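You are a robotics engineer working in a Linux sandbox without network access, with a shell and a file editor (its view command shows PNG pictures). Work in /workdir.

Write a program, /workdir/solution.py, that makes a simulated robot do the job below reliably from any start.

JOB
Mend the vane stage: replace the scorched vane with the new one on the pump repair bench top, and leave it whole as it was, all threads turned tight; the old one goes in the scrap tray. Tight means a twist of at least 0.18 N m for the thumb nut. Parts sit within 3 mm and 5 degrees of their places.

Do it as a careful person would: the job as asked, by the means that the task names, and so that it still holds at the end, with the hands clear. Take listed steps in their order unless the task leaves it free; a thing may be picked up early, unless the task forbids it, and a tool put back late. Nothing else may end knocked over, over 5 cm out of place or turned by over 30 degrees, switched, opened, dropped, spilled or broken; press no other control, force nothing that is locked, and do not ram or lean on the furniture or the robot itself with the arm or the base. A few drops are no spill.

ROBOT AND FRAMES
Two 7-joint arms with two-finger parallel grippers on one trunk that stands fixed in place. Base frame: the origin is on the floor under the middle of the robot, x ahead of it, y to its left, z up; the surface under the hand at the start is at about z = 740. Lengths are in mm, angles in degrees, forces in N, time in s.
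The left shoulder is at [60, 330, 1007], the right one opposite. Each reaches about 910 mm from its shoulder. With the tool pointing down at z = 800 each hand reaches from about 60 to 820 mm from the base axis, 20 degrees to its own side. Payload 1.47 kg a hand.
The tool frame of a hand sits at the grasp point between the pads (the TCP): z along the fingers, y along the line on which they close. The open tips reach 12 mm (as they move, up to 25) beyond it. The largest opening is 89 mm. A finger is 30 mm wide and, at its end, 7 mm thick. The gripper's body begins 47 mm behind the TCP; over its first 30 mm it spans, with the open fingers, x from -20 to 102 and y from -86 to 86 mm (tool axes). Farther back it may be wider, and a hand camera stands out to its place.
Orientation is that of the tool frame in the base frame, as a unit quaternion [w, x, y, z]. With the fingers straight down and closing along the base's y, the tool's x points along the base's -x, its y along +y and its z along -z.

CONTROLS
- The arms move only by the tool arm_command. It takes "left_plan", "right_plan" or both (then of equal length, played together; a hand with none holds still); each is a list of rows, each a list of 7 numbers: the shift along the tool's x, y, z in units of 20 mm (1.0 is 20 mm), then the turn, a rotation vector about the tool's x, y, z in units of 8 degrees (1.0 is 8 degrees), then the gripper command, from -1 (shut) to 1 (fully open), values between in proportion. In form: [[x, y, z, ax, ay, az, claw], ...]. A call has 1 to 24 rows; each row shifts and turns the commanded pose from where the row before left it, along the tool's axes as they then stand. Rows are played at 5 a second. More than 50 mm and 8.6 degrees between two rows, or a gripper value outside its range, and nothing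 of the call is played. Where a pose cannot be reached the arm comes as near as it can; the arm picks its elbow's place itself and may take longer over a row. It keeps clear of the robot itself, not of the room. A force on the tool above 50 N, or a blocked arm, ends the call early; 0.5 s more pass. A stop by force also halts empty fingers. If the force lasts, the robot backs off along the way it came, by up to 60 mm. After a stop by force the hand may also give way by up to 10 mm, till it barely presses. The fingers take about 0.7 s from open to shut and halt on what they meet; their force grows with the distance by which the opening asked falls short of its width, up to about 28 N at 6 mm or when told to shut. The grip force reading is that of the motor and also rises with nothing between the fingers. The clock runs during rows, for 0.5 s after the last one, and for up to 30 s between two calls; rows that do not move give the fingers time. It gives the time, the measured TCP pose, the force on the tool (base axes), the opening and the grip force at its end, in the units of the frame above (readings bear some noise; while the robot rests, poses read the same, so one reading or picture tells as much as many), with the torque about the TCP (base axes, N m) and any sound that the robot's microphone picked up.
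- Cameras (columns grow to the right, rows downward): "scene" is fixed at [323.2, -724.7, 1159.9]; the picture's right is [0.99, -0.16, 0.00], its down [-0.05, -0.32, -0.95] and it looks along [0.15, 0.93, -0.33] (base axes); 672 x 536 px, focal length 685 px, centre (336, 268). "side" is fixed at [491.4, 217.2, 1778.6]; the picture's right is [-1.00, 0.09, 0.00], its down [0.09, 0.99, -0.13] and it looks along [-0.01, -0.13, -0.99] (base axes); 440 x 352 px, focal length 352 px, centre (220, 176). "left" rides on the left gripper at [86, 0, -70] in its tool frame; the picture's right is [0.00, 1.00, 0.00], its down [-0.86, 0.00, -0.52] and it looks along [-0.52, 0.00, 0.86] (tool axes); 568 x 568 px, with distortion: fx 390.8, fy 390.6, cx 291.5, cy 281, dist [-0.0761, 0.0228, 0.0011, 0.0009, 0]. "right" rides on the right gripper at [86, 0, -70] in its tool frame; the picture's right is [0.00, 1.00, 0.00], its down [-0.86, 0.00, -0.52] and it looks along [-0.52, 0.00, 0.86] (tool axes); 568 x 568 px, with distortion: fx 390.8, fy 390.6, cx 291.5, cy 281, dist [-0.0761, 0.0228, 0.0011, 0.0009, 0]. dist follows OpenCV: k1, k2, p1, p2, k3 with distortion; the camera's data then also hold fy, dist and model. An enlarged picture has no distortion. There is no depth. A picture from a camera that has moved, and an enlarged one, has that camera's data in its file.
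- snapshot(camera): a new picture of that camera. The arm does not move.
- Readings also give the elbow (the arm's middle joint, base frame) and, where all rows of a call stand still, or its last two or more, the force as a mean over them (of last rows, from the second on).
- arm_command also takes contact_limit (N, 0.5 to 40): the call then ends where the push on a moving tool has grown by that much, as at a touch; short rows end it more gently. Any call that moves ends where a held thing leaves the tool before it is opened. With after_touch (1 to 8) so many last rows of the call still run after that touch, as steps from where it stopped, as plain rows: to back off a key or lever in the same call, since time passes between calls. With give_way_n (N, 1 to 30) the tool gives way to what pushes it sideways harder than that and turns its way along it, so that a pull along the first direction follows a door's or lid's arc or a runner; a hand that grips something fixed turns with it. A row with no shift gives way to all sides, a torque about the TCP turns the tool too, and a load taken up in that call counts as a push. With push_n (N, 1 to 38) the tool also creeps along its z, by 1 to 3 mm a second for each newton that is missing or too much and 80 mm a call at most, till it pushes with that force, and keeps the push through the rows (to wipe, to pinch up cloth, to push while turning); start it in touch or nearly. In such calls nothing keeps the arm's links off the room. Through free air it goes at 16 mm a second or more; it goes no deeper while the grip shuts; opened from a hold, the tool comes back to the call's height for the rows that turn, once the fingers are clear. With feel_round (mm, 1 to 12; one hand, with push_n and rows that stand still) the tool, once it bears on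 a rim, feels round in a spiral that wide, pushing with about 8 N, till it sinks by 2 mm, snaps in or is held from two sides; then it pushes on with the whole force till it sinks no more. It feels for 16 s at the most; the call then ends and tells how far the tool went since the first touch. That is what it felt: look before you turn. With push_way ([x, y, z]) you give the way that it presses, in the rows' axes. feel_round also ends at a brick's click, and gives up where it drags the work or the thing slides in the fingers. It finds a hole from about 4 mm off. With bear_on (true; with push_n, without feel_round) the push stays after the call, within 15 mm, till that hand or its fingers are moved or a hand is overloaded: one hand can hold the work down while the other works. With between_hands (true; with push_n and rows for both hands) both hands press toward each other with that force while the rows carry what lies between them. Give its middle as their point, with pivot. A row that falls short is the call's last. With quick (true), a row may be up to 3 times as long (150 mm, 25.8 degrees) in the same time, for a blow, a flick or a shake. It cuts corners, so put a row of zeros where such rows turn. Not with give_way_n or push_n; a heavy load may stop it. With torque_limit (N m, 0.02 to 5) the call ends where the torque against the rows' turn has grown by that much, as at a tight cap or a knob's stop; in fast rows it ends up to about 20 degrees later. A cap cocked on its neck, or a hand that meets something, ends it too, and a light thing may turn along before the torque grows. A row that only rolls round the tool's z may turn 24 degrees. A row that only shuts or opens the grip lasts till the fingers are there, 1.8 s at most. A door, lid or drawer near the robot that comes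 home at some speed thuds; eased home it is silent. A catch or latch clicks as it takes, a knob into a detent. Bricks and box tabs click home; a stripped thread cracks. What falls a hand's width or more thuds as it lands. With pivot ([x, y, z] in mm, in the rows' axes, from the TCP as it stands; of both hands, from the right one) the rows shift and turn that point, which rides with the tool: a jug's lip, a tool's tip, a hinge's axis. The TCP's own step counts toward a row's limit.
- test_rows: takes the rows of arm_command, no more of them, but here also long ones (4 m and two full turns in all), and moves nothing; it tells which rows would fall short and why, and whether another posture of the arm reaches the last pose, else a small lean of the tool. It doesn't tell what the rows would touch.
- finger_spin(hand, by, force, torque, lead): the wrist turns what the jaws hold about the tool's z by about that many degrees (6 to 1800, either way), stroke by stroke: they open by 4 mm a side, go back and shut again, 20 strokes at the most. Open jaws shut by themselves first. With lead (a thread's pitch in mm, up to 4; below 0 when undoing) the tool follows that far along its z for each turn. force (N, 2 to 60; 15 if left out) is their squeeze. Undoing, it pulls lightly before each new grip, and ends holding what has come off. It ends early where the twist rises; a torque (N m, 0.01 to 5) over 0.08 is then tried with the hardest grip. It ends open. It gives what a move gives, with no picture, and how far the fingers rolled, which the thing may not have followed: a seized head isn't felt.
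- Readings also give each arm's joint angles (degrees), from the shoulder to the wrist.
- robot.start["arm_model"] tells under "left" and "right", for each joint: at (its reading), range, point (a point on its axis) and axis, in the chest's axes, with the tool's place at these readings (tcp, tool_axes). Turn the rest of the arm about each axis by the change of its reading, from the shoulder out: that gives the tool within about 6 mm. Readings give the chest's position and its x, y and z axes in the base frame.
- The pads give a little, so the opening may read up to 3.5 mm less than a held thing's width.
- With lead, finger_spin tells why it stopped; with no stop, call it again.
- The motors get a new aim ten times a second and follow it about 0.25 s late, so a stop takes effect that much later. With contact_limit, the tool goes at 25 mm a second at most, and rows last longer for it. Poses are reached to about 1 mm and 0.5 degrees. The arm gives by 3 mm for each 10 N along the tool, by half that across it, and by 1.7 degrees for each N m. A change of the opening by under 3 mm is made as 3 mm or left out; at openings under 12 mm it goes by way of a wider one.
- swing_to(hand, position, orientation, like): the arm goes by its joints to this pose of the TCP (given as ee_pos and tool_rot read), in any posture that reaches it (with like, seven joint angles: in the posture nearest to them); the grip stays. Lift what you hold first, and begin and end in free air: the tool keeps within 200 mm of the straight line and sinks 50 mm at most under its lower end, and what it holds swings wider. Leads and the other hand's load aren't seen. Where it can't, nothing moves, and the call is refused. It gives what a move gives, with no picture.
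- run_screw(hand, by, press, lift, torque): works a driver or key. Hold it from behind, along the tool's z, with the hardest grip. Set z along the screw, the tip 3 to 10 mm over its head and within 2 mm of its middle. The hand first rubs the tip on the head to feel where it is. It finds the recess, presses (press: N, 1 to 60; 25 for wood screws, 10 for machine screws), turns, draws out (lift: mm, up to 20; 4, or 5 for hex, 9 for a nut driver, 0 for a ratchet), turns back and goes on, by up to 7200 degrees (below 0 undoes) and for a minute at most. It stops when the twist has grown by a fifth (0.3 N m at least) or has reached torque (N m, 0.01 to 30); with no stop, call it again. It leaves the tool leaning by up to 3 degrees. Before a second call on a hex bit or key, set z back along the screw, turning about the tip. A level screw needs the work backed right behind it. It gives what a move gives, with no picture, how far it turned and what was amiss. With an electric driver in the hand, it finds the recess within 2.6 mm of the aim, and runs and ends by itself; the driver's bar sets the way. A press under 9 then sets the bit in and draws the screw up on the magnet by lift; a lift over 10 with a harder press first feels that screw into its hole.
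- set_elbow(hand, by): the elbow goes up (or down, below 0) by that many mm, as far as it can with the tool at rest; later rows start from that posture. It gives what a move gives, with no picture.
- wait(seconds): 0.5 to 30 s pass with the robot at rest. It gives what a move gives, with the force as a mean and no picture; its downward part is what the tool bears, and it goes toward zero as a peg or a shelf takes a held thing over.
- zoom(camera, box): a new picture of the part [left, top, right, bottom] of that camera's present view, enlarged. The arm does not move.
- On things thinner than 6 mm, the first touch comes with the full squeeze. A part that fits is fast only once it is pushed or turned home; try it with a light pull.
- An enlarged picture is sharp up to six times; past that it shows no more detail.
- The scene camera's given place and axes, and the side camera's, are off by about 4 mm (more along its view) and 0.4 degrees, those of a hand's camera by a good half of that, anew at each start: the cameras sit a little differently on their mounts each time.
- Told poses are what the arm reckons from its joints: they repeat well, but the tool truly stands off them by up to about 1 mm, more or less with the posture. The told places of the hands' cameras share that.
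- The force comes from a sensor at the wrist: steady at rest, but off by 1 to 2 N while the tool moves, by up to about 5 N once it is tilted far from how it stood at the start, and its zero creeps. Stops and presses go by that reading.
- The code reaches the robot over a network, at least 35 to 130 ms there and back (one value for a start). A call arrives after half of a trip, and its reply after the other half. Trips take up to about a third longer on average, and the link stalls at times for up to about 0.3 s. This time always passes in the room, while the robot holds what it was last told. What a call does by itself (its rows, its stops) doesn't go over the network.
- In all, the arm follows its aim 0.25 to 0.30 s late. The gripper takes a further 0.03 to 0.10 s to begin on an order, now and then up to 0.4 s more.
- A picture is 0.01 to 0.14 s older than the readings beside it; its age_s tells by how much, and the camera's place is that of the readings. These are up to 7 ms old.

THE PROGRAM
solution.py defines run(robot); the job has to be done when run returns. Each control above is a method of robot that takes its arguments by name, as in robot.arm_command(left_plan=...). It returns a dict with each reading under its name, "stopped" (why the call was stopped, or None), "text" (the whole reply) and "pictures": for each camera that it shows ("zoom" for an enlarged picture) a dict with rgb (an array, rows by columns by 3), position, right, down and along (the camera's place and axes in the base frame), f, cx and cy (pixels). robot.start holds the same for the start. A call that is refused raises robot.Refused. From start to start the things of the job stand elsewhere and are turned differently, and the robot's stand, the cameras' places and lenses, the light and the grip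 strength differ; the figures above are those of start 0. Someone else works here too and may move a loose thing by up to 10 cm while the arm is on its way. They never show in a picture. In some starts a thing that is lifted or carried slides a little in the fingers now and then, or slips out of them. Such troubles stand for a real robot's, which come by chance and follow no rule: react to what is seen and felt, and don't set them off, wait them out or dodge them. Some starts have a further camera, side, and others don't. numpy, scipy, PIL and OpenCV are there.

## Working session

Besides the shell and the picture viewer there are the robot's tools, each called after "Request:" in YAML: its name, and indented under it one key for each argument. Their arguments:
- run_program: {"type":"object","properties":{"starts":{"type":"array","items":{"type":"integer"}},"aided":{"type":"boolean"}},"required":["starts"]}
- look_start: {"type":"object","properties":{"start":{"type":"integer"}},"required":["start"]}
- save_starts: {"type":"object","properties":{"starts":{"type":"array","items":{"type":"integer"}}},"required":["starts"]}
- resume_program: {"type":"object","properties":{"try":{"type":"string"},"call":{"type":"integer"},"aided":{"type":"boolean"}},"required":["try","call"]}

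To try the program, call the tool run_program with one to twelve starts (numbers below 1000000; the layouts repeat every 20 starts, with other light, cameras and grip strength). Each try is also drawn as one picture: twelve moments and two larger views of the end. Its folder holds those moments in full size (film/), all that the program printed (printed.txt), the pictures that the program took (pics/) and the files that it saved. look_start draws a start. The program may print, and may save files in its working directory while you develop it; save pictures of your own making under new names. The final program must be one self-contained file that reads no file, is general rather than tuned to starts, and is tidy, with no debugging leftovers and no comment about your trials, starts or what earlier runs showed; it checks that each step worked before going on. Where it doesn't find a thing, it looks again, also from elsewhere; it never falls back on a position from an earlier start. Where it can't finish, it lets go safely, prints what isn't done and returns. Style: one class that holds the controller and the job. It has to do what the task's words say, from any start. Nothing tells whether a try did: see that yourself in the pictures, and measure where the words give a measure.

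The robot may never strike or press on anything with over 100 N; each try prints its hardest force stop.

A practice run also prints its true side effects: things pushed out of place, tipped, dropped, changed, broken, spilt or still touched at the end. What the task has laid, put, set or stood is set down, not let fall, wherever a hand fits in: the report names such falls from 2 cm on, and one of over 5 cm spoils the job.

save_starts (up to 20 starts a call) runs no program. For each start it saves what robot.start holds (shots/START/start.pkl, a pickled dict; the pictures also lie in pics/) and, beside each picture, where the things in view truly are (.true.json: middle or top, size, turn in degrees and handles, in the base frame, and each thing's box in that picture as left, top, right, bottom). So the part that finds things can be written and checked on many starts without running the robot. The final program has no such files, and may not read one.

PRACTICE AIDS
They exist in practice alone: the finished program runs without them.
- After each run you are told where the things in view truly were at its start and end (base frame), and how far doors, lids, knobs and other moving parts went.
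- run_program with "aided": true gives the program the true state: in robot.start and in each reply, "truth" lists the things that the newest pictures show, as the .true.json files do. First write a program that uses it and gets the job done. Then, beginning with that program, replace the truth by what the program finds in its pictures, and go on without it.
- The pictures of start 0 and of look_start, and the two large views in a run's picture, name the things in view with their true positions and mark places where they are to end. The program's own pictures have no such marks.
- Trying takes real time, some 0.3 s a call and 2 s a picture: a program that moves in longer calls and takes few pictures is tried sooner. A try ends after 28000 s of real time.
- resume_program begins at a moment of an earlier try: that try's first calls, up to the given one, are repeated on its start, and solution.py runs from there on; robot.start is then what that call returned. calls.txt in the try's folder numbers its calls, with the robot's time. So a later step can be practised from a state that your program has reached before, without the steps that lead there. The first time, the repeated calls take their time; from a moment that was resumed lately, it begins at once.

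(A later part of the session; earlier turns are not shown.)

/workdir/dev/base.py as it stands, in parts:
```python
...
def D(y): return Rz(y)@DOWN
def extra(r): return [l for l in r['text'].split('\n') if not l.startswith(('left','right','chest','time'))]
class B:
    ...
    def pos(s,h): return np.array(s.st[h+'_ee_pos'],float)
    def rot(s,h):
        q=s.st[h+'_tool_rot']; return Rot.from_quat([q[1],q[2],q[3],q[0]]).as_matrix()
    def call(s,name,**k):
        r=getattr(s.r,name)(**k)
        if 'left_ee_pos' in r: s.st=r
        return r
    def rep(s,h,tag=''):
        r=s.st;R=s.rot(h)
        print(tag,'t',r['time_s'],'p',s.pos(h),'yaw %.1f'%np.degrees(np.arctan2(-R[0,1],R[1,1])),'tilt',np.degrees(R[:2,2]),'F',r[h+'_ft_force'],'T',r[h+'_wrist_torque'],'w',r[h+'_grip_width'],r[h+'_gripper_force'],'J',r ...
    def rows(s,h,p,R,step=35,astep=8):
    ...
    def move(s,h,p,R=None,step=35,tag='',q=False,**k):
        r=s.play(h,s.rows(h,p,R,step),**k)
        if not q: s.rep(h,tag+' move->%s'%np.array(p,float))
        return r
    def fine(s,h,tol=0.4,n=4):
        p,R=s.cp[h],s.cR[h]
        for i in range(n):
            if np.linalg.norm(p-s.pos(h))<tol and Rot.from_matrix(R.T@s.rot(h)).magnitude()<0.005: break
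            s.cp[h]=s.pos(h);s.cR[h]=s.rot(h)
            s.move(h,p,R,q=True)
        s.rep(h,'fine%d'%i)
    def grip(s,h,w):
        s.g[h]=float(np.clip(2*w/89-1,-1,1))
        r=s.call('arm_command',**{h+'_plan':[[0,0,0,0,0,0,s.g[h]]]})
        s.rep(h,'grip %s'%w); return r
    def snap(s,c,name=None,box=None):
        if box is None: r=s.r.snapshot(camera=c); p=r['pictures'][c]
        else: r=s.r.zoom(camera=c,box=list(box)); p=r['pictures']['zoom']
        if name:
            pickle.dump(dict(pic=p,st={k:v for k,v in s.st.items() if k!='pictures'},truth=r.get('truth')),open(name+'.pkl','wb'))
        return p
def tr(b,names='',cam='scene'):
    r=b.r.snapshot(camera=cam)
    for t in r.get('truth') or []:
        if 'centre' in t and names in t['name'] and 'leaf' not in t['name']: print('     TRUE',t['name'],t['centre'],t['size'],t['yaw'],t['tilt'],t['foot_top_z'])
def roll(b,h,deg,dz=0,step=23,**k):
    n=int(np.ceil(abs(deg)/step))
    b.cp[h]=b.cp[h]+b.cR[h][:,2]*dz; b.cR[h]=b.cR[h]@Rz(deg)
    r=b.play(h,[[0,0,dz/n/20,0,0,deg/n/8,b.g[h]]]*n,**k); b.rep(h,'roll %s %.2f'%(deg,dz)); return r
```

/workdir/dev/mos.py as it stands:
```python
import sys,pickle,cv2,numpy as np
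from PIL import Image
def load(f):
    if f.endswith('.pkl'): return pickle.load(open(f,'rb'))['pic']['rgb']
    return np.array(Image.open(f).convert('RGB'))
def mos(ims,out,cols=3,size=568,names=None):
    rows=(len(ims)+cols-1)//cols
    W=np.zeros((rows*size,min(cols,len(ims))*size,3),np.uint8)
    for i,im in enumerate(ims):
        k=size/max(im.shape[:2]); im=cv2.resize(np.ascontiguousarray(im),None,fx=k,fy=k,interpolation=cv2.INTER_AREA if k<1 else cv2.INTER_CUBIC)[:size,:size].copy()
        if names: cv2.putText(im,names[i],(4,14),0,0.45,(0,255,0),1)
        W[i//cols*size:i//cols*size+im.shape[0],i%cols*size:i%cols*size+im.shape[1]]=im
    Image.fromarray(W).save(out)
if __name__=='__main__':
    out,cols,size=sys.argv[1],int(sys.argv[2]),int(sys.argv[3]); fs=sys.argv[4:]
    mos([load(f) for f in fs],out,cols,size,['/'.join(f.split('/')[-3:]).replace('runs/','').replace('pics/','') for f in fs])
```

```bash
cd /workdir; sed -i "s/if not e.startswith('stopped')/if not e.startswith('stop')/; s/,'J',r\[h+'_joint angles'\]//; s/\[:70\]/[:18]/" dev/base.py; cat > dev/e1.py <<'E'
def lift(b,h,p,step=3,lim=10):
    for i in range(6):
        r=b.move(h,p,step=step,contact_limit=lim)
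        if not r['stopped']: return
    raise RuntimeError('stuck')
def run(robot):
    b=B(robot);h='right'
    b.move(h,[446,50,850],D(-90));b.fine(h)
    b.move(h,[446,50,812],step=5,contact_limit=6);b.fine(h)
    b.grip(h,0)
    lift(b,h,[446,50,870])
    b.move(h,[290,-190,875])
    b.move(h,[290,-190,780])
    b.move(h,[290,-190,755],step=2,contact_limit=3)
    b.grip(h,89)
    b.move(h,[290,-190,890])
    b.move(h,[450,-200,930],D(-90))
    h='left'
    b.grip(h,16)
    b.move(h,[446,17,900],D(90))
    b.move(h,[446,17,868]);b.fine(h)
    b.snap(h,'a0',[170,170,410,410])
    b.move(h,[446,17,820],step=3,contact_limit=4);b.fine(h)
    b.grip(h,0)
    b.snap('scene','a1',[285,290,385,390])
    for z in (822,826,832,840,850,860,875):
        lift(b,h,[446,17,z])
    tr(b,'vane','side')
    b.snap(h,'a2',[170,220,410,460])
    b.move(h,[547,359,880])
    b.move(h,[547,359,800])
    b.move(h,[547,359,770],step=2,contact_limit=2)
    b.grip(h,20)
    b.move(h,[547,359,900])
    tr(b,'vane','left')
    b.move(h,[350,400,1000])
    h='right'
    b.grip(h,20)
    b.move(h,[506,-213.5,830]);b.fine(h)
    b.move(h,[506,-213.5,781],step=3,contact_limit=4);b.fine(h)
    b.grip(h,0)
    lift(b,h,[506,-213.5,810])
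    b.move(h,[506,-213.5,885])
    b.move(h,[446,16.5,885])
    b.move(h,[446,16.5,877]);b.fine(h)
    b.snap(h,'a3',[170,220,410,460])
    tr(b,'vane','right')
    for z in (860,852,846,840,830,815):
        r=b.move(h,[446,16.5,z],step=2,contact_limit=4)
        if r['stopped']:break
    b.snap(h,'a4',[170,220,410,460])
    b.grip(h,16)
    b.move(h,[446,16.5,890],step=10)
    b.snap(h,'a5',[170,120,410,360])
    tr(b,'vane','right')
E
cat dev/base.py dev/e1.py > solution.py
```

```text
(no output)
```

Request:
resume_program:
  try: "008_start0"
  call: 127
  aided: true

```text
start 0: the program ran to its end; ended at 308 s after 71 calls; force stops 0; side effects: none; picture: runs/011_start0/film.png
truly, at the start (base frame, mm): vane middle [506.0, -200.0, 758.0], turned -90.0 degrees; stator ring middle [446.0, 50.0, 801.0], turned -90.0 degrees; end cover middle [446.0, 50.0, 828.0], turned -90.0 degrees; thumb nut middle [446.0, 100.0, 830.0], turned -90.0 degrees; thumb nut middle [446.0, 0.0, 830.0], turned -90.0 degrees; scrap top [547.0, 359.0, 744.0], turned -123.0 degrees; vane stage leaflet middle [719.0, 28.0, 873.0], turned -77.0 degrees; scrap tray middle [547.0, 359.0, 752.0], turned -123.0 degrees
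truly, at the end (base frame, mm): vane middle [445.0, 27.0, 800.0], turned -94.0 degrees; vane middle [446.0, 71.0, 800.0], turned -90.0 degrees; stator ring middle [291.0, -190.0, 755.0], turned -90.0 degrees; end cover middle [381.0, -170.0, 752.0], turned -90.0 degrees; thumb nut middle [330.0, 10.0, 747.0], turned 56.0 degrees; thumb nut middle [330.0, -61.0, 747.0], turned 46.0 degrees; scorched vane middle [548.0, 370.0, 758.0], turned -90.0 degrees; scrap top [547.0, 359.0, 744.0], turned -123.0 degrees; vane stage leaflet middle [719.0, 28.0, 873.0], turned -77.0 degrees; scrap tray middle [547.0, 359.0, 752.0], turned -123.0 degrees; ring binder middle [736.0, 590.0, 899.0], turned -90.0 degrees
0 t 277.3 p [ 449.8 -200.5  930. ] yaw -89.8 tilt [0. 0.] F [0.1, 0.2, 0.2] T [-0.02, 0.03, 0.01] w 20.4 0.2 stop  
 move->[ 506.  -213.5  830. ] t 278.8 p [ 506. -214.  830.] yaw -89.8 tilt [-0.08  0.08] F [0.1, 0.1, 0.4] T [-0.01, 0.0, 0.01] w 20.4 0.0 stop  
fine3 t 282.1 p [ 505.5 -213.1  831. ] yaw -89.8 tilt [0. 0.] F [0.0, -0.1, 0.1] T [0.03, 0.01, 0.01] w 20.4 0.0 stop  
 move->[ 506.  -213.5  781. ] t 286.1 p [ 505.1 -213.5  781.5] yaw -89.8 tilt [0. 0.] F [0.3, 0.2, 0.1] T [-0.03, 0.04, 0.01] w 20.4 0.1 stop  
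fine3 t 289.5 p [ 506.4 -213.7  780.9] yaw -90.0 tilt [0. 0.] F [0.0, 0.4, 0.2] T [-0.04, 0.0, 0.01] w 20.4 0.0 stop  
grip 0 t 290.5 p [ 506.5 -213.5  780.9] yaw -90.0 tilt [0. 0.] F [-0.1, 0.3, 0.3] T [-0.04, -0.02, 0.02] w 6.0 27.3 stop  
 move->[ 506.  -213.5  810. ] t 293.1 p [ 506.2 -213.5  810.6] yaw -90.0 tilt [0. 0.] F [-0.2, 0.4, -0.3] T [-0.04, -0.03, 0.01] w 6.0 27.6 stop  
 move->[ 506.  -213.5  885. ] t 294.4 p [ 506.3 -213.5  884.7] yaw -90.0 tilt [0. 0.] F [0.4, 0.2, 0.1] T [-0.02, 0.06, 0.0] w 6.0 26.7 stop  
 move->[446.   16.5 885. ] t 296.4 p [446.2  17.4 884.5] yaw -90.0 tilt [0. 0.] F [0.1, -0.1, -0.3] T [0.02, 0.03, 0.0] w 6.0 27.1 stop  
 move->[446.   16.5 877. ] t 297.4 p [446.8  17.5 876.3] yaw -89.8 tilt [0. 0.] F [-0.1, 0.3, -0.2] T [-0.05, -0.01, 0.01] w 6.0 27.6 stop  
fine3 t 300.7 p [445.4  16.1 876.7] yaw -90.0 tilt [0. 0.] F [0.2, 0.7, -0.3] T [-0.1, 0.04, 0.01] w 6.0 26.8 stop  
     TRUE vane [446.0, 30.0, 854.0] [18.0, 6.0, 29.0] -90.0 0 [840.0, 869.0]
     TRUE vane [446.0, 71.0, 800.0] [18.0, 6.0, 29.0] -90.0 0 [786.0, 815.0]
     TRUE scorched vane [548.0, 370.0, 758.0] [18.0, 6.0, 29.0] -90.0 0 [744.0, 773.0]
 move->[446.   16.5 860. ] t 303.4 p [445.7  15.8 859.6] yaw -90.0 tilt [ 0.   -0.16] F [-0.1, 0.2, 0.3] T [-0.01, 0.0, 0.02] w 6.0 27.5 stop  
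 move->[446.   16.5 852. ] t 305.2 p [446.   16.2 852.1] yaw -90.0 tilt [0. 0.] F [0.6, 1.1, -1.4] T [0.04, -0.02, 0.02] w 6.0 27.4 stop stopped in row 4 ( 
grip 16 t 306.3 p [446.1  16.1 853.3] yaw -89.8 tilt [0. 0.] F [0.0, 0.2, 0.1] T [-0.01, 0.01, 0.01] w 16.0 0.0 stop  
 move->[446.   16.5 890. ] t 307.8 p [446.   16.4 891.4] yaw -90.0 tilt [0.   0.16] F [-0.2, 0.2, -0.3] T [-0.01, -0.02, 0.0] w 16.0 0.0 stop  
     TRUE vane [445.0, 27.0, 800.0] [18.0, 6.0, 29.0] -94.0 0 [786.0, 815.0]
     TRUE vane [446.0, 71.0, 800.0] [18.0, 6.0, 29.0] -90.0 0 [786.0, 815.0]
     TRUE scorched vane [548.0, 370.0, 758.0] [18.0, 6.0, 29.0] -90.0 0 [744.0, 773.0]
```

```bash
cd /workdir; R=$(ls -d runs/* | tail -1); cat $R/printed.txt | sed 's/tilt \[[^]]*\]//; s/  */ /g' | cut -c1-150 ;  python3 dev/mos.py v.png 3 450 $R/a?.pkl
```

```text
 move->[446. 50. 850.] t 218.0 p [446.2 50.1 850.1] yaw -90.0 F [0.1, 0.4, 0.0] T [-0.04, 0.02, 0.01] w 88.8 0.0 stop 
fine0 t 218.0 p [446.2 50.1 850.1] yaw -90.0 F [0.1, 0.4, 0.0] T [-0.04, 0.02, 0.01] w 88.8 0.0 stop 
 move->[446. 50. 812.] t 220.3 p [446.2 49.9 811.2] yaw -90.0 F [0.1, 0.0, -0.1] T [0.02, 0.03, 0.01] w 88.8 0.2 stop 
fine1 t 221.1 p [446.1 49.9 812.2] yaw -90.0 F [-0.1, 0.0, -0.1] T [0.02, -0.01, 0.02] w 88.8 0.0 stop 
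grip 0 t 222.7 p [446. 49.9 812.2] yaw -90.0 F [-0.4, -0.2, 0.2] T [-0.03, -0.03, 0.0] w 78.0 27.9 stop 
 move->[446. 50. 870.] t 227.3 p [446. 49.7 870.2] yaw -90.0 F [-0.3, 0.1, -2.3] T [-0.01, -0.03, 0.01] w 78.0 28.2 stop 
 move->[ 290. -190. 875.] t 229.9 p [ 289.9 -190.5 875.2] yaw -90.0 F [-0.1, 0.3, -2.2] T [-0.03, -0.01, 0.01] w 78.0 28.3 stop 
 move->[ 290. -190. 780.] t 231.2 p [ 290. -190.8 780.9] yaw -89.8 F [-0.1, 0.2, -2.0] T [-0.02, 0.0, 0.02] w 78.0 28.1 stop 
 move->[ 290. -190. 755.] t 233.3 p [ 290.3 -190.5 769.9] yaw -89.8 F [-0.4, -0.2, -1.7] T [0.03, -0.05, 0.02] w 78.0 27.8 stop stopped in row 8 ( 
grip 89 t 234.3 p [ 290.5 -190.3 770.1] yaw -89.8 F [0.0, -0.2, 0.4] T [0.05, 0.01, 0.01] w 88.4 0.0 stop 
 move->[ 290. -190. 890.] t 235.8 p [ 288.9 -190.8 889.5] yaw -90.0 F [0.3, -0.1, 0.0] T [0.03, 0.05, 0.0] w 88.4 0.1 stop 
 move->[ 450. -200. 930.] t 237.6 p [ 450.1 -200.6 930.1] yaw -90.0 F [0.1, 0.2, 0.2] T [-0.03, 0.03, 0.01] w 88.4 0.0 stop 
grip 16 t 239.0 p [ 300. 399.8 1049.7] yaw -0.0 F [-0.2, 0.0, 0.6] T [-0.01, -0.04, 0.02] w 15.6 0.0 stop 
 move->[446. 17. 900.] t 242.2 p [446. 15.7 899.9] yaw 89.8 F [0.1, -0.3, 0.9] T [0.04, 0.0, 0.0] w 15.6 0.1 stop 
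 move->[446. 17. 868.] t 243.1 p [445.5 16.3 867.9] yaw 89.6 F [-0.3, 0.1, 0.3] T [-0.02, -0.05, 0.01] w 15.6 0.1 stop 
fine3 t 246.4 p [445.5 17.6 867.9] yaw 90.2 F [-0.5, 0.1, 0.8] T [-0.02, -0.08, 0.02] w 15.6 0.0 stop 
 move->[446. 17. 820.] t 250.3 p [445.3 17.4 819.6] yaw 90.2 F [-0.1, -0.1, 0.7] T [0.01, -0.02, 0.01] w 15.6 0.0 stop 
fine3 t 253.6 p [445.6 17.3 819.9] yaw 89.7 F [-0.3, -0.7, 0.4] T [0.1, -0.05, 0.02] w 15.6 0.1 stop 
grip 0 t 254.7 p [445.5 17.3 819.9] yaw 89.7 F [-0.3, -0.6, 0.6] T [0.08, -0.05, 0.02] w 6.0 26.8 stop 
 move->[446. 17. 822.] t 255.6 p [445.4 17.4 822.1] yaw 89.7 F [-0.5, -0.1, 0.3] T [0.01, -0.08, 0.01] w 6.0 27.2 stop 
 move->[446. 17. 826.] t 256.7 p [445.8 17. 826.2] yaw 89.7 F [-0.2, -0.3, 0.4] T [0.04, -0.04, 0.01] w 6.0 27.0 stop 
 move->[446. 17. 832.] t 257.7 p [445.7 17.1 832.2] yaw 89.6 F [-0.1, -0.3, 0.1] T [0.05, -0.02, 0.02] w 6.0 27.0 stop 
 move->[446. 17. 840.] t 258.9 p [445.5 17.2 840.6] yaw 89.7 F [-0.3, 0.0, 0.5] T [0.01, -0.05, 0.02] w 6.0 26.9 stop 
 move->[446. 17. 850.] t 260.4 p [445.6 17.1 850. ] yaw 89.7 F [-0.5, -0.2, 0.4] T [0.03, -0.08, 0.01] w 6.0 27.3 stop 
 move->[446. 17. 860.] t 261.8 p [445.5 17.3 860.7] yaw 89.6 F [-0.4, 0.1, 0.3] T [-0.03, -0.05, 0.02] w 6.0 27.2 stop 
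 move->[446. 17. 875.] t 263.4 p [445.7 17.1 875.7] yaw 89.7 F [0.1, 0.0, 0.6] T [-0.01, 0.01, 0.02] w 6.0 26.6 stop 
 TRUE vane [506.0, -200.0, 758.0] [18.0, 6.0, 29.0] -90.0 0 [744.0, 773.0]
 TRUE vane [446.0, 71.0, 800.0] [18.0, 6.0, 29.0] -90.0 0 [786.0, 815.0]
 TRUE scorched vane [446.0, 29.0, 856.0] [18.0, 6.0, 29.0] -90.0 0 [842.0, 871.0]
 move->[547. 359. 880.] t 266.4 p [548.4 358.2 880.4] yaw 89.6 F [-0.3, 0.1, 0.1] T [-0.02, -0.04, 0.01] w 6.0 27.1 stop 
 move->[547. 359. 800.] t 267.7 p [548.6 359.4 800.1] yaw 89.7 F [-0.4, -0.1, 0.8] T [0.01, -0.07, 0.01] w 6.0 26.7 stop 
 move->[547. 359. 770.] t 271.0 p [548.1 358.1 777.8] yaw 89.6 F [-0.6, -0.1, 0.8] T [0.01, -0.12, 0.02] w 6.0 27.1 stop stopped in row 13 
grip 20 t 272.0 p [548.1 358.1 777.8] yaw 89.6 F [-0.6, 0.0, 0.7] T [-0.02, -0.1, 0.02] w 20.0 0.1 stop 
 move->[547. 359. 900.] t 273.4 p [546.2 359.7 899.6] yaw 89.6 F [-0.1, -0.2, 0.8] T [0.01, -0.01, 0.0] w 20.0 0.1 stop 
 TRUE vane [506.0, -200.0, 758.0] [18.0, 6.0, 29.0] -90.0 0 [744.0, 773.0]
 TRUE vane [446.0, 71.0, 800.0] [18.0, 6.0, 29.0] -90.0 0 [786.0, 815.0]
 TRUE scorched vane [548.0, 370.0, 758.0] [18.0, 6.0, 29.0] -90.0 0 [744.0, 773.0]
 move->[ 350. 400. 1000.] t 275.7 p [349.5 400.7 998.9] yaw 89.7 F [-0.2, 0.0, 0.5] T [0.0, -0.03, 0.02] w 20.0 0.1 stop 
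grip 20 t 277.3 p [ 449.8 -200.5 930. ] yaw -89.8 F [0.1, 0.2, 0.2] T [-0.02, 0.03, 0.01] w 20.4 0.2 stop 
 move->[ 506. -213.5 830. ] t 278.8 p [ 506. -214. 830.] yaw -89.8 F [0.1, 0.1, 0.4] T [-0.01, 0.0, 0.01] w 20.4 0.0 stop 
fine3 t 282.1 p [ 505.5 -213.1 831. ] yaw -89.8 F [0.0, -0.1, 0.1] T [0.03, 0.01, 0.01] w 20.4 0.0 stop 
 move->[ 506. -213.5 781. ] t 286.1 p [ 505.1 -213.5 781.5] yaw -89.8 F [0.3, 0.2, 0.1] T [-0.03, 0.04, 0.01] w 20.4 0.1 stop 
fine3 t 289.5 p [ 506.4 -213.7 780.9] yaw -90.0 F [0.0, 0.4, 0.2] T [-0.04, 0.0, 0.01] w 20.4 0.0 stop 
grip 0 t 290.5 p [ 506.5 -213.5 780.9] yaw -90.0 F [-0.1, 0.3, 0.3] T [-0.04, -0.02, 0.02] w 6.0 27.3 stop 
 move->[ 506. -213.5 810. ] t 293.1 p [ 506.2 -213.5 810.6] yaw -90.0 F [-0.2, 0.4, -0.3] T [-0.04, -0.03, 0.01] w 6.0 27.6 stop 
 move->[ 506. -213.5 885. ] t 294.4 p [ 506.3 -213.5 884.7] yaw -90.0 F [0.4, 0.2, 0.1] T [-0.02, 0.06, 0.0] w 6.0 26.7 stop 
 move->[446. 16.5 885. ] t 296.4 p [446.2 17.4 884.5] yaw -90.0 F [0.1, -0.1, -0.3] T [0.02, 0.03, 0.0] w 6.0 27.1 stop 
 move->[446. 16.5 877. ] t 297.4 p [446.8 17.5 876.3] yaw -89.8 F [-0.1, 0.3, -0.2] T [-0.05, -0.01, 0.01] w 6.0 27.6 stop 
fine3 t 300.7 p [445.4 16.1 876.7] yaw -90.0 F [0.2, 0.7, -0.3] T [-0.1, 0.04, 0.01] w 6.0 26.8 stop 
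 TRUE vane [446.0, 30.0, 854.0] [18.0, 6.0, 29.0] -90.0 0 [840.0, 869.0]
 TRUE vane [446.0, 71.0, 800.0] [18.0, 6.0, 29.0] -90.0 0 [786.0, 815.0]
 TRUE scorched vane [548.0, 370.0, 758.0] [18.0, 6.0, 29.0] -90.0 0 [744.0, 773.0]
 move->[446. 16.5 860. ] t 303.4 p [445.7 15.8 859.6] yaw -90.0 F [-0.1, 0.2, 0.3] T [-0.01, 0.0, 0.02] w 6.0 27.5 stop 
 move->[446. 16.5 852. ] t 305.2 p [446. 16.2 852.1] yaw -90.0 F [0.6, 1.1, -1.4] T [0.04, -0.02, 0.02] w 6.0 27.4 stop stopped in row 4 ( 
grip 16 t 306.3 p [446.1 16.1 853.3] yaw -89.8 F [0.0, 0.2, 0.1] T [-0.01, 0.01, 0.01] w 16.0 0.0 stop 
 move->[446. 16.5 890. ] t 307.8 p [446. 16.4 891.4] yaw -90.0 F [-0.2, 0.2, -0.3] T [-0.01, -0.02, 0.0] w 16.0 0.0 stop 
 TRUE vane [445.0, 27.0, 800.0] [18.0, 6.0, 29.0] -94.0 0 [786.0, 815.0]
 TRUE vane [446.0, 71.0, 800.0] [18.0, 6.0, 29.0] -90.0 0 [786.0, 815.0]
 TRUE scorched vane [548.0, 370.0, 758.0] [18.0, 6.0, 29.0] -90.0 0 [744.0, 773.0]
```

View /workdir/v.png

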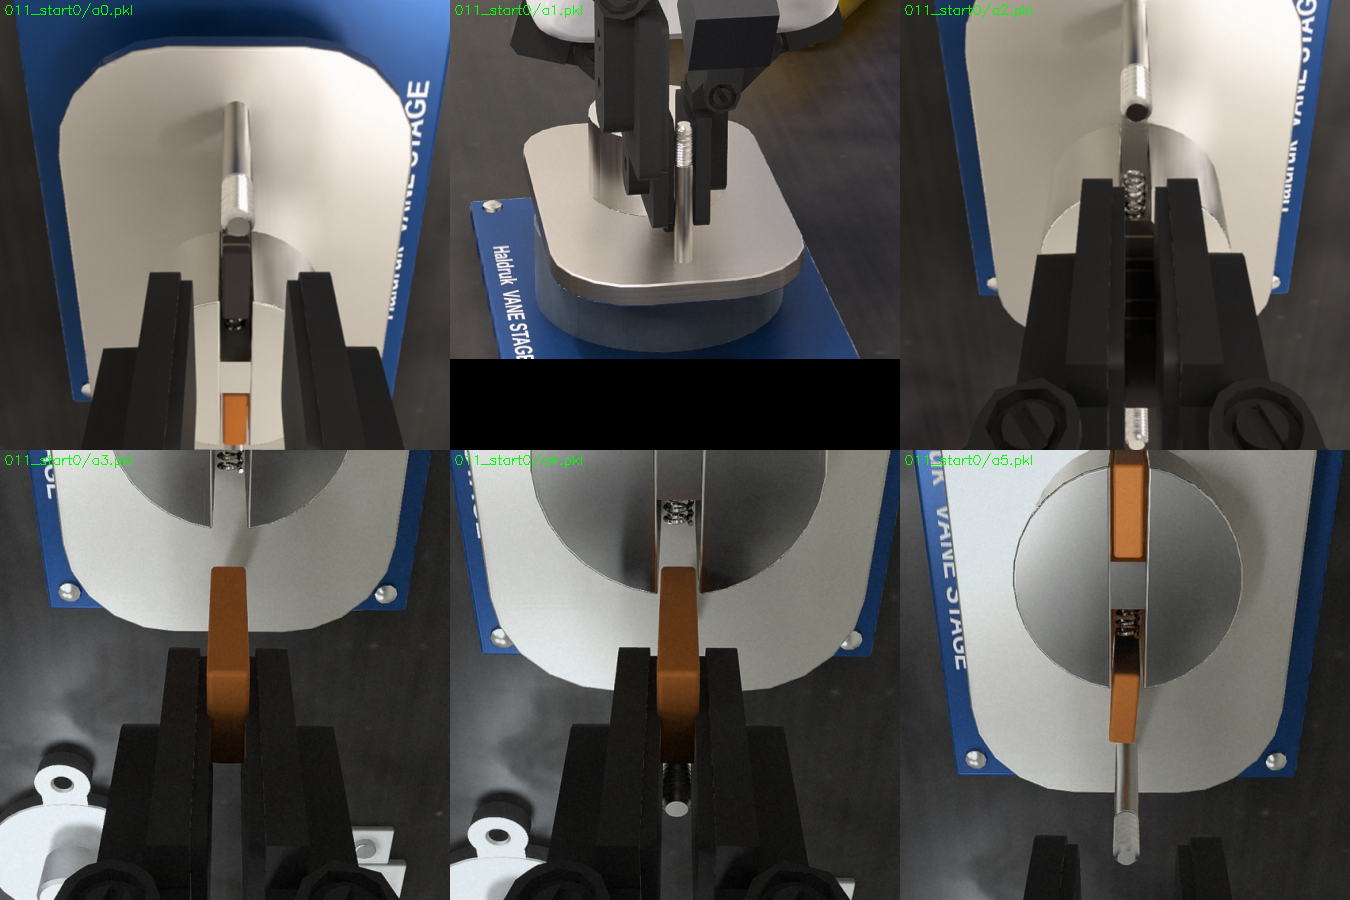

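```bash
cd /workdir; tail -1 runs/011_start0/calls.txt; cat > dev/e1.py <<'E'
def lift(b,h,p,step=3,lim=10):
    for i in range(6):
        r=b.move(h,p,step=step,contact_limit=lim,q=True)
        if not r['stopped']: return
        b.rep(h,'liftstop')
    raise RuntimeError('stuck')
def down(b,h,xy,z,lim=5):
    for i in range(4):
        r=b.move(h,[*xy,z],step=2,contact_limit=lim)
        if not r['stopped'] or b.pos(h)[2]<z+4:break
def run(robot):
    b=B(robot);h='right'
    b.grip(h,89)
    b.move(h,[291,-190,890],D(-90),q=1);b.move(h,[291,-190,800],q=1);b.move(h,[291,-190,766],step=10,q=1);b.fine(h)
    b.grip(h,0)
    b.move(h,[291,-190,880],q=1);b.move(h,[446,50,880],q=1);b.move(h,[446,50,868],q=1);b.fine(h)
    tr(b,'ring',h)
    down(b,h,(446,50),809)
    b.grip(h,89);b.move(h,[446,50,890],step=10,q=1);tr(b,'',h)
    b.grip(h,45)
    b.move(h,[381,-170,890],D(-90),q=1);b.move(h,[381,-170,800],q=1);b.move(h,[381,-170,775],step=10,q=1);b.fine(h)
    b.grip(h,0)
    b.move(h,[381,-170,885],q=1);b.move(h,[446,50,885],q=1);b.move(h,[446,50,878],q=1);b.fine(h)
    down(b,h,(446,50),848)
    b.grip(h,45);b.move(h,[446,50,890],step=10,q=1);tr(b,'cover',h)
    for src,xy in (((330,10),(446,100)),((330,-61),(446,0))):
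        b.grip(h,40)
        b.move(h,[*src,890],D(0),q=1);b.move(h,[*src,790],q=1);b.move(h,[*src,768],step=10,q=1);b.fine(h)
        b.grip(h,0)
        b.move(h,[*src,885],q=1);b.move(h,[*xy,885],D(-10),q=1);b.move(h,[*xy,870],q=1);b.fine(h)
        down(b,h,xy,853)
        b.cp[h][:2]=xy
        for i in range(13):
            r=roll(b,h,230,230/360,torque_limit=0.1)
            if i<2: tr(b,'nut',h)
            if r['stopped']:
                print(r['text'].split('\n')[-3:])
                for j in range(6):
                    roll(b,h,3,0)
                    if abs(b.st[h+'_wrist_torque'][2])>0.3:break
                break
            s=b.rep;b.rep=lambda *a:0
            b.grip(h,34);roll(b,h,-230);b.grip(h,0)
            b.rep=s
        b.grip(h,40);b.move(h,[*xy,890],step=10,q=1);tr(b,'nut',h)
        a=np.degrees(np.arctan2(-b.rot(h)[0,1],b.rot(h)[1,1]));a=a if a<20 else a-360
        roll(b,h,a)
E
cat dev/base.py dev/e1.py > solution.py
```

```text
198 307.9 s snapshot
```

Request:
resume_program:
  try: "011_start0"
  call: 198
  aided: true

```text
start 0: the program ran to its end; ended at 507 s after 144 calls; force stops 0; side effects: none; picture: runs/012_start0/film.png
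truly, at the start (base frame, mm): vane middle [506.0, -200.0, 758.0], turned -90.0 degrees; stator ring middle [446.0, 50.0, 801.0], turned -90.0 degrees; end cover middle [446.0, 50.0, 828.0], turned -90.0 degrees; thumb nut middle [446.0, 100.0, 830.0], turned -90.0 degrees; thumb nut middle [446.0, 0.0, 830.0], turned -90.0 degrees; scrap top [547.0, 359.0, 744.0], turned -123.0 degrees; vane stage leaflet middle [719.0, 28.0, 873.0], turned -77.0 degrees; scrap tray middle [547.0, 359.0, 752.0], turned -123.0 degrees
truly, at the end (base frame, mm): stator ring middle [446.0, 50.0, 801.0], turned -90.0 degrees; end cover middle [446.0, 50.0, 828.0], turned -90.0 degrees; thumb nut middle [446.0, 100.0, 830.0], turned 17.0 degrees; thumb nut middle [329.0, -60.0, 747.0], turned 22.0 degrees; scorched vane middle [548.0, 371.0, 758.0], turned -90.0 degrees; scrap top [547.0, 359.0, 744.0], turned -123.0 degrees; vane stage leaflet middle [719.0, 28.0, 873.0], turned -77.0 degrees; scrap tray middle [547.0, 359.0, 752.0], turned -123.0 degrees; ring binder middle [736.0, 590.0, 899.0], turned -90.0 degrees
ed in row 8 ( 
 move->[446.   0. 853.] t 485.4 p [446.    0.7 859.1] yaw -4.4 tilt [0.24 0.33] F [-0.2, 0.0, 0.1] T [0.02, -0.01, 0.02] w 0.0 21.4 stop stopped in row 4 ( 
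 move->[446.   0. 853.] t 486.7 p [446.1   0.7 859.1] yaw -4.4 tilt [0.24 0.33] F [-0.1, 0.1, 0.7] T [-0.02, 0.0, 0.02] w 0.0 22.0 stop stopped in row 3 ( 
 move->[446.   0. 853.] t 487.9 p [446.1   0.7 859.1] yaw -4.4 tilt [0.24 0.33] F [0.3, 0.3, 0.4] T [-0.03, 0.04, 0.01] w 0.0 21.8 stop stopped in row 3 ( 
roll 230 0.64 t 490.6 p [446.2   0.7 859.1] yaw 125.1 tilt [0.31 0.35] F [0.3, 0.0, 3.1] T [-0.01, 0.03, 0.02] w 0.0 21.8 stop  
     TRUE thumb nut [446.0, 100.0, 830.0] [26.0, 25.0, 14.0] 17.0 0 [823.0, 837.0]
     TRUE thumb nut [329.0, -60.0, 747.0] [26.0, 25.0, 14.0] 22.0 0 [740.0, 754.0]
roll 230 0.64 t 497.4 p [446.1   0.6 859.1] yaw -48.5 tilt [0.04 0.36] F [-0.7, -0.2, 1.7] T [-0.01, 0.02, 0.01] w 0.0 22.5 stop stopped in row 3 ( 
     TRUE thumb nut [446.0, 100.0, 830.0] [26.0, 25.0, 14.0] 17.0 0 [823.0, 837.0]
     TRUE thumb nut [329.0, -60.0, 747.0] [26.0, 25.0, 14.0] 22.0 0 [740.0, 754.0]
['chest position: [0.1, 0.1, 1007.1]', 'chest axes: [[1.0, 0.0, 0.0], [0.0, 1.0, 0.0], [0.0, 0.0, 1.0]]', 'stopped in row 3 (right hand): the held thing left the tool; the commanded pose is now the measured one']
roll 3 0.00 t 498.4 p [446.2   0.7 859.1] yaw -51.3 tilt [0.15 0.31] F [0.3, -0.2, 0.1] T [0.04, 0.05, 0.01] w 0.0 22.5 stop  
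roll 3 0.00 t 499.2 p [446.    0.8 859.1] yaw -54.4 tilt [0.16 0.31] F [0.3, 0.4, 0.4] T [-0.04, 0.06, 0.02] w 0.0 22.8 stop  
roll 3 0.00 t 500.0 p [446.1   0.7 859.1] yaw -57.4 tilt [0.17 0.3 ] F [0.2, 0.4, 0.0] T [-0.04, 0.05, 0.02] w 0.0 22.5 stop  
roll 3 0.00 t 500.9 p [446.2   0.6 859.1] yaw -60.7 tilt [0.17 0.3 ] F [0.2, 0.0, -0.2] T [0.03, 0.05, 0.03] w 0.0 22.3 stop  
roll 3 0.00 t 501.7 p [446.2   0.6 859.1] yaw -63.4 tilt [0.18 0.29] F [-0.1, 0.4, 0.1] T [-0.04, 0.0, 0.02] w 0.0 22.3 stop  
roll 3 0.00 t 502.5 p [446.1   0.7 859.2] yaw -66.3 tilt [0.19 0.29] F [0.3, -0.2, 0.2] T [0.05, 0.07, 0.01] w 0.0 22.9 stop  
grip 40 t 503.8 p [446.1   0.6 859.1] yaw -66.3 tilt [0.19 0.29] F [0.3, 0.0, 0.0] T [0.02, 0.06, 0.02] w 40.0 0.1 stop  
     TRUE thumb nut [446.0, 100.0, 830.0] [26.0, 25.0, 14.0] 17.0 0 [823.0, 837.0]
     TRUE thumb nut [329.0, -60.0, 747.0] [26.0, 25.0, 14.0] 22.0 0 [740.0, 754.0]
roll -66.33167101402162 0.00 t 506.5 p [446.3   0.4 890.2] yaw -0.1 tilt [0.34 0.23] F [0.4, 0.3, 0.3] T [-0.01, 0.07, 0.02] w 40.0 0.1 stop
```

```bash
cd /workdir; R=$(ls -d runs/* | tail -1); cat $R/printed.txt | sed 's/tilt \[[^]]*\]//; s/  */ /g' | cut -c1-190 | grep -v '^grip [1-9]'
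```

```text
fine3 t 317.9 p [ 290.4 -190.4 765.1] yaw -90.0 F [0.2, -0.1, 0.2] T [0.02, 0.04, 0.01] w 88.8 0.0 stop 
grip 0 t 319.5 p [ 290.2 -190.3 765.1] yaw -90.0 F [-1.5, -0.9, 3.9] T [0.03, 0.19, 0.03] w 78.0 27.6 stop 
fine3 t 327.7 p [445.9 49.7 868.3] yaw -90.5 F [0.0, 0.6, -2.3] T [-0.08, 0.01, 0.01] w 78.0 28.5 stop 
 TRUE stator ring [446.0, 50.0, 858.0] [122.0, 78.0, 30.0] -90.0 1 [842.0, 874.0]
 TRUE ring binder [736.0, 590.0, 899.0] [78.0, 285.0, 318.0] -90.0 0 [740.0, 1058.0]
 move->[446. 50. 809.] t 335.3 p [445.9 50.2 811.4] yaw -90.4 F [0.3, 0.3, -1.7] T [-0.03, 0.06, 0.02] w 78.0 28.0 stop stopped in row 6 ( 
 TRUE vane [446.0, 30.0, 800.0] [18.0, 6.0, 29.0] -90.0 0 [786.0, 815.0]
 TRUE vane [446.0, 71.0, 800.0] [18.0, 6.0, 29.0] -90.0 0 [786.0, 815.0]
 TRUE stator ring [446.0, 50.0, 801.0] [122.0, 78.0, 30.0] -90.0 0 [786.0, 816.0]
 TRUE end cover [381.0, -170.0, 752.0] [122.0, 78.0, 24.0] -90.0 0 [740.0, 764.0]
 TRUE thumb nut [330.0, 10.0, 747.0] [26.0, 25.0, 14.0] 56.0 0 [740.0, 754.0]
 TRUE thumb nut [330.0, -61.0, 747.0] [26.0, 25.0, 14.0] 46.0 0 [740.0, 754.0]
 TRUE scorched vane [548.0, 371.0, 758.0] [18.0, 6.0, 29.0] -90.0 0 [744.0, 773.0]
 TRUE scrap tray [547.0, 359.0, 752.0] [130.0, 100.0, 25.0] -123.0 0 [740.0, 765.0]
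 TRUE ring binder [736.0, 590.0, 899.0] [78.0, 285.0, 318.0] -90.0 0 [740.0, 1058.0]
fine2 t 346.2 p [ 380.8 -170.2 774.9] yaw -89.8 F [-0.1, 0.4, 0.2] T [-0.04, 0.0, 0.02] w 44.8 0.0 stop 
grip 0 t 347.5 p [ 381. -169.2 774.8] yaw -90.4 F [-0.1, -0.2, -0.3] T [-0.02, -0.02, 0.04] w 26.0 27.4 stop 
fine3 t 354.3 p [446.1 50.3 877.9] yaw -89.9 F [0.2, 0.3, -1.1] T [-0.04, 0.04, 0.02] w 26.0 27.7 stop 
 move->[446. 50. 848.] t 358.0 p [445.9 50.3 851.2] yaw -89.8 F [-0.4, 0.8, 0.5] T [0.05, -0.07, 0.01] w 26.0 28.1 stop stopped in row 15 
 TRUE end cover [446.0, 50.0, 828.0] [122.0, 78.0, 24.0] -90.0 0 [816.0, 840.0]
fine3 t 370.3 p [330.3 9.3 768.2] yaw 0.3 F [0.3, 0.0, 0.1] T [0.0, 0.04, 0.02] w 40.0 0.0 stop 
grip 0 t 371.5 p [330.3 9.4 768.4] yaw 0.3 F [0.3, 0.2, 0.6] T [-0.01, 0.04, 0.01] w 26.0 27.6 stop 
fine3 t 378.7 p [445.7 100.2 869.6] yaw -10.3 F [0.2, 0.3, -0.6] T [-0.04, 0.03, 0.02] w 26.0 27.9 stop 
 move->[446. 100. 853.] t 380.9 p [446.6 99.9 857.6] yaw -10.3 F [0.5, 0.2, 0.4] T [-0.03, 0.01, 0.02] w 26.0 28.2 stop stopped in row 8 ( 
 move->[446. 100. 853.] t 382.3 p [446.6 99.9 857.6] yaw -10.3 F [0.8, 0.3, 0.7] T [-0.05, -0.01, 0.01] w 26.0 27.7 stop stopped in row 3 ( 
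 move->[446. 100. 853.] t 383.7 p [446.6 99.9 857.6] yaw -10.3 F [0.9, 0.5, 0.5] T [-0.09, -0.03, 0.01] w 26.0 28.1 stop stopped in row 3 ( 
 move->[446. 100. 853.] t 385.1 p [446.6 99.9 857.6] yaw -10.3 F [1.0, 0.6, 0.7] T [-0.11, -0.03, 0.0] w 26.0 27.6 stop stopped in row 3 ( 
roll 230 0.64 t 387.7 p [445.6 100.6 856.9] yaw 119.8 F [1.3, 2.8, -1.3] T [0.16, -0.05, 0.04] w 26.0 27.5 stop 
 TRUE thumb nut [446.0, 100.0, 835.0] [26.0, 25.0, 14.0] 176.0 0 [828.0, 842.0]
 TRUE thumb nut [330.0, -61.0, 747.0] [26.0, 25.0, 14.0] 46.0 0 [740.0, 754.0]
roll 230 0.64 t 395.5 p [446.1 99.8 855.8] yaw 119.7 F [-0.7, 0.2, 0.2] T [0.04, -0.06, 0.0] w 25.2 27.9 stop 
 TRUE thumb nut [446.0, 100.0, 835.0] [26.0, 25.0, 14.0] -55.0 0 [828.0, 842.0]
 TRUE thumb nut [330.0, -61.0, 747.0] [26.0, 25.0, 14.0] 46.0 0 [740.0, 754.0]
roll 230 0.64 t 403.4 p [445.9 100.3 855.4] yaw 119.7 F [-0.5, 0.0, 2.7] T [-0.03, 0.05, 0.04] w 25.6 28.0 stop 
roll 230 0.64 t 411.2 p [445.8 99.8 853.9] yaw 119.7 F [-0.6, 0.8, 0.2] T [-0.11, -0.05, 0.05] w 26.0 27.5 stop 
roll 230 0.64 t 418.6 p [445.9 100.4 852.9] yaw 119.7 F [-0.7, -0.3, -0.2] T [0.2, -0.09, -0.01] w 24.8 27.7 stop 
roll 230 0.64 t 426.5 p [446. 99.6 852.7] yaw 119.6 F [-0.5, 0.4, 2.6] T [-0.05, 0.06, 0.04] w 26.0 27.9 stop 
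roll 230 0.64 t 433.8 p [446. 99.6 851.2] yaw 119.6 F [0.2, 0.4, 0.3] T [0.04, 0.01, -0.01] w 25.6 28.0 stop 
roll 230 0.64 t 441.1 p [445.7 100.3 849.7] yaw 119.6 F [0.3, 0.5, 0.4] T [-0.02, 0.08, 0.0] w 25.2 28.0 stop 
roll 230 0.64 t 448.9 p [446.3 99.5 849.4] yaw 119.7 F [1.0, -0.2, 2.6] T [0.0, 0.0, 0.04] w 26.0 28.2 stop 
roll 230 0.64 t 455.6 p [446. 100.2 848.4] yaw -114.4 F [-0.7, 0.3, 0.6] T [-0.04, 0.0, -0.15] w 24.8 27.6 stop stopped in row 6 ( 
['chest position: [-0.0, 0.1, 1007.1]', 'chest axes: [[1.0, 0.0, 0.0], [0.0, 1.0, 0.0], [0.0, 0.0, 1.0]]', 'stopped in row 6 (right hand): the torque grew by the amount asked; the commanded 
roll 3 0.00 t 456.5 p [446. 100.2 848.4] yaw -116.5 F [0.5, -0.1, 0.0] T [0.11, 0.19, 0.13] w 24.8 27.5 stop 
roll 3 0.00 t 457.3 p [446. 100.2 848.4] yaw -119.7 F [0.4, -0.1, -0.2] T [-0.09, -0.08, 0.23] w 24.8 27.7 stop 
roll 3 0.00 t 458.1 p [445.9 100.2 848.4] yaw -122.8 F [0.7, -0.6, 0.2] T [0.14, 0.12, 0.17] w 24.8 27.7 stop 
roll 3 0.00 t 459.0 p [445.9 100.2 848.4] yaw -125.4 F [0.1, -0.3, 0.0] T [0.02, -0.05, 0.22] w 24.8 28.1 stop 
roll 3 0.00 t 459.8 p [445.9 100.2 848.4] yaw -128.2 F [-0.2, -0.7, -0.1] T [0.14, -0.01, 0.34] w 24.8 27.8 stop 
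 TRUE thumb nut [446.0, 100.0, 830.0] [26.0, 25.0, 14.0] 17.0 0 [823.0, 837.0]
 TRUE thumb nut [330.0, -61.0, 747.0] [26.0, 25.0, 14.0] 46.0 0 [740.0, 754.0]
roll -129.32916791847686 0.00 t 464.8 p [445.1 99.5 890. ] yaw 0.3 F [-0.1, 0.2, -0.3] T [-0.01, 0.01, 0.01] w 40.0 0.1 stop 
fine3 t 473.4 p [331. -59.8 767.8] yaw 0.1 F [0.4, 0.5, 0.3] T [-0.05, 0.07, 0.02] w 40.0 0.0 stop 
grip 0 t 474.7 p [331. -60.5 767. ] yaw -0.0 F [0.0, 0.1, 0.2] T [0.01, 0.01, 0.01] w 25.6 28.1 stop 
fine3 t 481.8 p [446.1 0.3 870.6] yaw -4.4 F [0.3, 0.2, 0.4] T [-0.01, 0.06, 0.01] w 0.0 22.0 stop 
 move->[446. 0. 853.] t 484.0 p [446. 0.6 859.1] yaw -4.4 F [-0.2, 0.1, 0.3] T [0.0, -0.01, 0.02] w 0.0 21.7 stop stopped in row 8 ( 
 move->[446. 0. 853.] t 485.4 p [446. 0.7 859.1] yaw -4.4 F [-0.2, 0.0, 0.1] T [0.02, -0.01, 0.02] w 0.0 21.4 stop stopped in row 4 ( 
 move->[446. 0. 853.] t 486.7 p [446.1 0.7 859.1] yaw -4.4 F [-0.1, 0.1, 0.7] T [-0.02, 0.0, 0.02] w 0.0 22.0 stop stopped in row 3 ( 
 move->[446. 0. 853.] t 487.9 p [446.1 0.7 859.1] yaw -4.4 F [0.3, 0.3, 0.4] T [-0.03, 0.04, 0.01] w 0.0 21.8 stop stopped in row 3 ( 
roll 230 0.64 t 490.6 p [446.2 0.7 859.1] yaw 125.1 F [0.3, 0.0, 3.1] T [-0.01, 0.03, 0.02] w 0.0 21.8 stop 
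 TRUE thumb nut [446.0, 100.0, 830.0] [26.0, 25.0, 14.0] 17.0 0 [823.0, 837.0]
 TRUE thumb nut [329.0, -60.0, 747.0] [26.0, 25.0, 14.0] 22.0 0 [740.0, 754.0]
roll 230 0.64 t 497.4 p [446.1 0.6 859.1] yaw -48.5 F [-0.7, -0.2, 1.7] T [-0.01, 0.02, 0.01] w 0.0 22.5 stop stopped in row 3 ( 
 TRUE thumb nut [446.0, 100.0, 830.0] [26.0, 25.0, 14.0] 17.0 0 [823.0, 837.0]
 TRUE thumb nut [329.0, -60.0, 747.0] [26.0, 25.0, 14.0] 22.0 0 [740.0, 754.0]
['chest position: [0.1, 0.1, 1007.1]', 'chest axes: [[1.0, 0.0, 0.0], [0.0, 1.0, 0.0], [0.0, 0.0, 1.0]]', 'stopped in row 3 (right hand): the held thing left the tool; the commanded pose is 
roll 3 0.00 t 498.4 p [446.2 0.7 859.1] yaw -51.3 F [0.3, -0.2, 0.1] T [0.04, 0.05, 0.01] w 0.0 22.5 stop 
roll 3 0.00 t 499.2 p [446. 0.8 859.1] yaw -54.4 F [0.3, 0.4, 0.4] T [-0.04, 0.06, 0.02] w 0.0 22.8 stop 
roll 3 0.00 t 500.0 p [446.1 0.7 859.1] yaw -57.4 F [0.2, 0.4, 0.0] T [-0.04, 0.05, 0.02] w 0.0 22.5 stop 
roll 3 0.00 t 500.9 p [446.2 0.6 859.1] yaw -60.7 F [0.2, 0.0, -0.2] T [0.03, 0.05, 0.03] w 0.0 22.3 stop 
roll 3 0.00 t 501.7 p [446.2 0.6 859.1] yaw -63.4 F [-0.1, 0.4, 0.1] T [-0.04, 0.0, 0.02] w 0.0 22.3 stop 
roll 3 0.00 t 502.5 p [446.1 0.7 859.2] yaw -66.3 F [0.3, -0.2, 0.2] T [0.05, 0.07, 0.01] w 0.0 22.9 stop 
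 TRUE thumb nut [446.0, 100.0, 830.0] [26.0, 25.0, 14.0] 17.0 0 [823.0, 837.0]
 TRUE thumb nut [329.0, -60.0, 747.0] [26.0, 25.0, 14.0] 22.0 0 [740.0, 754.0]
roll -66.33167101402162 0.00 t 506.5 p [446.3 0.4 890.2] yaw -0.1 F [0.4, 0.3, 0.3] T [-0.01, 0.07, 0.02] w 40.0 0.1 stop 
```

```bash
cd /workdir; grep -n ' 455.6 s' runs/012_start0/calls.txt; cat > dev/e1.py <<'E'
def run(robot):
    b=B(robot);h='right'
    b.rep0=b.rep;b.rep=lambda *a:0
    def sweep(n,d):
        for j in range(n):
            r=roll(b,h,d,0);T=[r[h+'_wrist_torque'][2]]
            for k in range(4): T.append(b.call('wait',seconds=0.5)[h+'_wrist_torque'][2])
            R=b.rot(h);t=[t['yaw'] for t in b.r.snapshot(camera='scene')['truth'] if 'nut' in t['name'] and abs(t['centre'][1]-b.pos(h)[1])<5] if j%3==0 else ''
            print('%.1f'%np.degrees(np.arctan2(-R[0,1],R[1,1])),T,t,r[h+'_grip_width'],extra(r))
    sweep(13,4)
    b.grip(h,34);b.grip(h,0);print('back')
    sweep(10,-3)
    r=b.call('finger_spin',hand=h,by=120,force=28,torque=0.35,lead=1.0);print(extra(r));b.rep0(h);tr(b,'nut')
E
cat dev/base.py dev/e1.py > solution.py
```

```text
296:296 455.6 s arm_command
```

Request:
resume_program:
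  try: "012_start0"
  call: 296
  aided: true

```text
start 0: the program ran to its end; ended at 590 s after 128 calls; force stops 0; side effects: none; picture: runs/013_start0/film.png
truly, at the start (base frame, mm): vane middle [506.0, -200.0, 758.0], turned -90.0 degrees; stator ring middle [446.0, 50.0, 801.0], turned -90.0 degrees; end cover middle [446.0, 50.0, 828.0], turned -90.0 degrees; thumb nut middle [446.0, 100.0, 830.0], turned -90.0 degrees; thumb nut middle [446.0, 0.0, 830.0], turned -90.0 degrees; scrap top [547.0, 359.0, 744.0], turned -123.0 degrees; vane stage leaflet middle [719.0, 28.0, 873.0], turned -77.0 degrees; scrap tray middle [547.0, 359.0, 752.0], turned -123.0 degrees
truly, at the end (base frame, mm): stator ring middle [446.0, 50.0, 801.0], turned -90.0 degrees; end cover middle [446.0, 50.0, 828.0], turned -90.0 degrees; thumb nut middle [446.0, 100.0, 830.0], turned 12.0 degrees; thumb nut middle [330.0, -61.0, 747.0], turned 46.0 degrees; scorched vane middle [548.0, 371.0, 758.0], turned -90.0 degrees; scrap top [547.0, 359.0, 744.0], turned -123.0 degrees; vane stage leaflet middle [719.0, 28.0, 873.0], turned -77.0 degrees; scrap tray middle [547.0, 359.0, 752.0], turned -123.0 degrees; ring binder middle [736.0, 590.0, 899.0], turned -90.0 degrees
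-117.7 [0.12, 0.22, -0.02, -0.04, 0.04] [27.0] 24.8 []
-121.8 [0.31, 0.17, 0.09, -0.01, 0.06]  24.8 []
-125.9 [0.37, 0.11, 0.18, 0.1, 0.21]  24.8 []
-129.8 [0.33, 0.28, 0.3, 0.14, -0.06] [16.0] 24.8 []
-133.7 [0.41, 0.32, 0.01, 0.06, 0.33]  24.8 []
-137.7 [0.4, 0.41, 0.27, 0.27, 0.32]  25.2 []
-141.8 [0.33, 0.12, 0.34, 0.2, 0.28] [10.0] 25.6 []
-145.8 [0.3, 0.29, 0.26, 0.2, -0.03]  25.6 []
-149.9 [0.29, 0.21, 0.19, 0.07, 0.01]  26.0 []
-154.1 [0.22, 0.17, -0.09, -0.08, 0.03] [10.0] 26.0 []
-158.0 [0.13, 0.16, 0.01, -0.02, -0.03]  26.0 []
-162.1 [0.1, 0.03, -0.01, -0.19, -0.21]  25.6 []
-166.4 [0.01, 0.01, -0.27, -0.15, -0.29] [10.0] 25.2 []
back
-163.6 [-0.32, 0.0, -0.17, -0.23, -0.16] [10.0] 25.2 []
-160.4 [-0.33, -0.29, -0.23, -0.02, -0.06]  25.6 []
-157.2 [-0.32, -0.25, -0.02, 0.01, 0.05]  25.6 []
-154.3 [-0.17, -0.01, 0.0, -0.02, -0.02] [13.0] 26.0 []
-151.3 [-0.02, -0.04, -0.11, -0.09, -0.04]  26.0 []
-148.3 [-0.22, -0.19, 0.08, -0.14, -0.05]  26.0 []
-145.2 [-0.16, -0.14, 0.08, 0.09, -0.05] [13.0] 26.0 []
-141.9 [-0.12, -0.05, 0.07, 0.07, 0.1]  25.6 []
-138.9 [-0.11, -0.09, -0.06, -0.01, -0.01]  25.6 []
-136.1 [-0.07, -0.05, 0.12, 0.03, 0.25] [13.0] 25.2 []
['fingers rolled: 120.0', 'strokes: 2']
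 t 589.9 p [445.9 100.8 848.1] yaw 104.2 tilt [-0.71 -0.17] F [0.2, 0.2, 0.3] T [-0.01, 0.04, 0.0] w 38.0 0.1 stop  ['fingers rolled: 120.0', 'strokes: 2']
     TRUE thumb nut [446.0, 100.0, 830.0] [26.0, 25.0, 14.0] 12.0 0 [823.0, 837.0]
     TRUE thumb nut [330.0, -61.0, 747.0] [26.0, 25.0, 14.0] 46.0 0 [740.0, 754.0]
```

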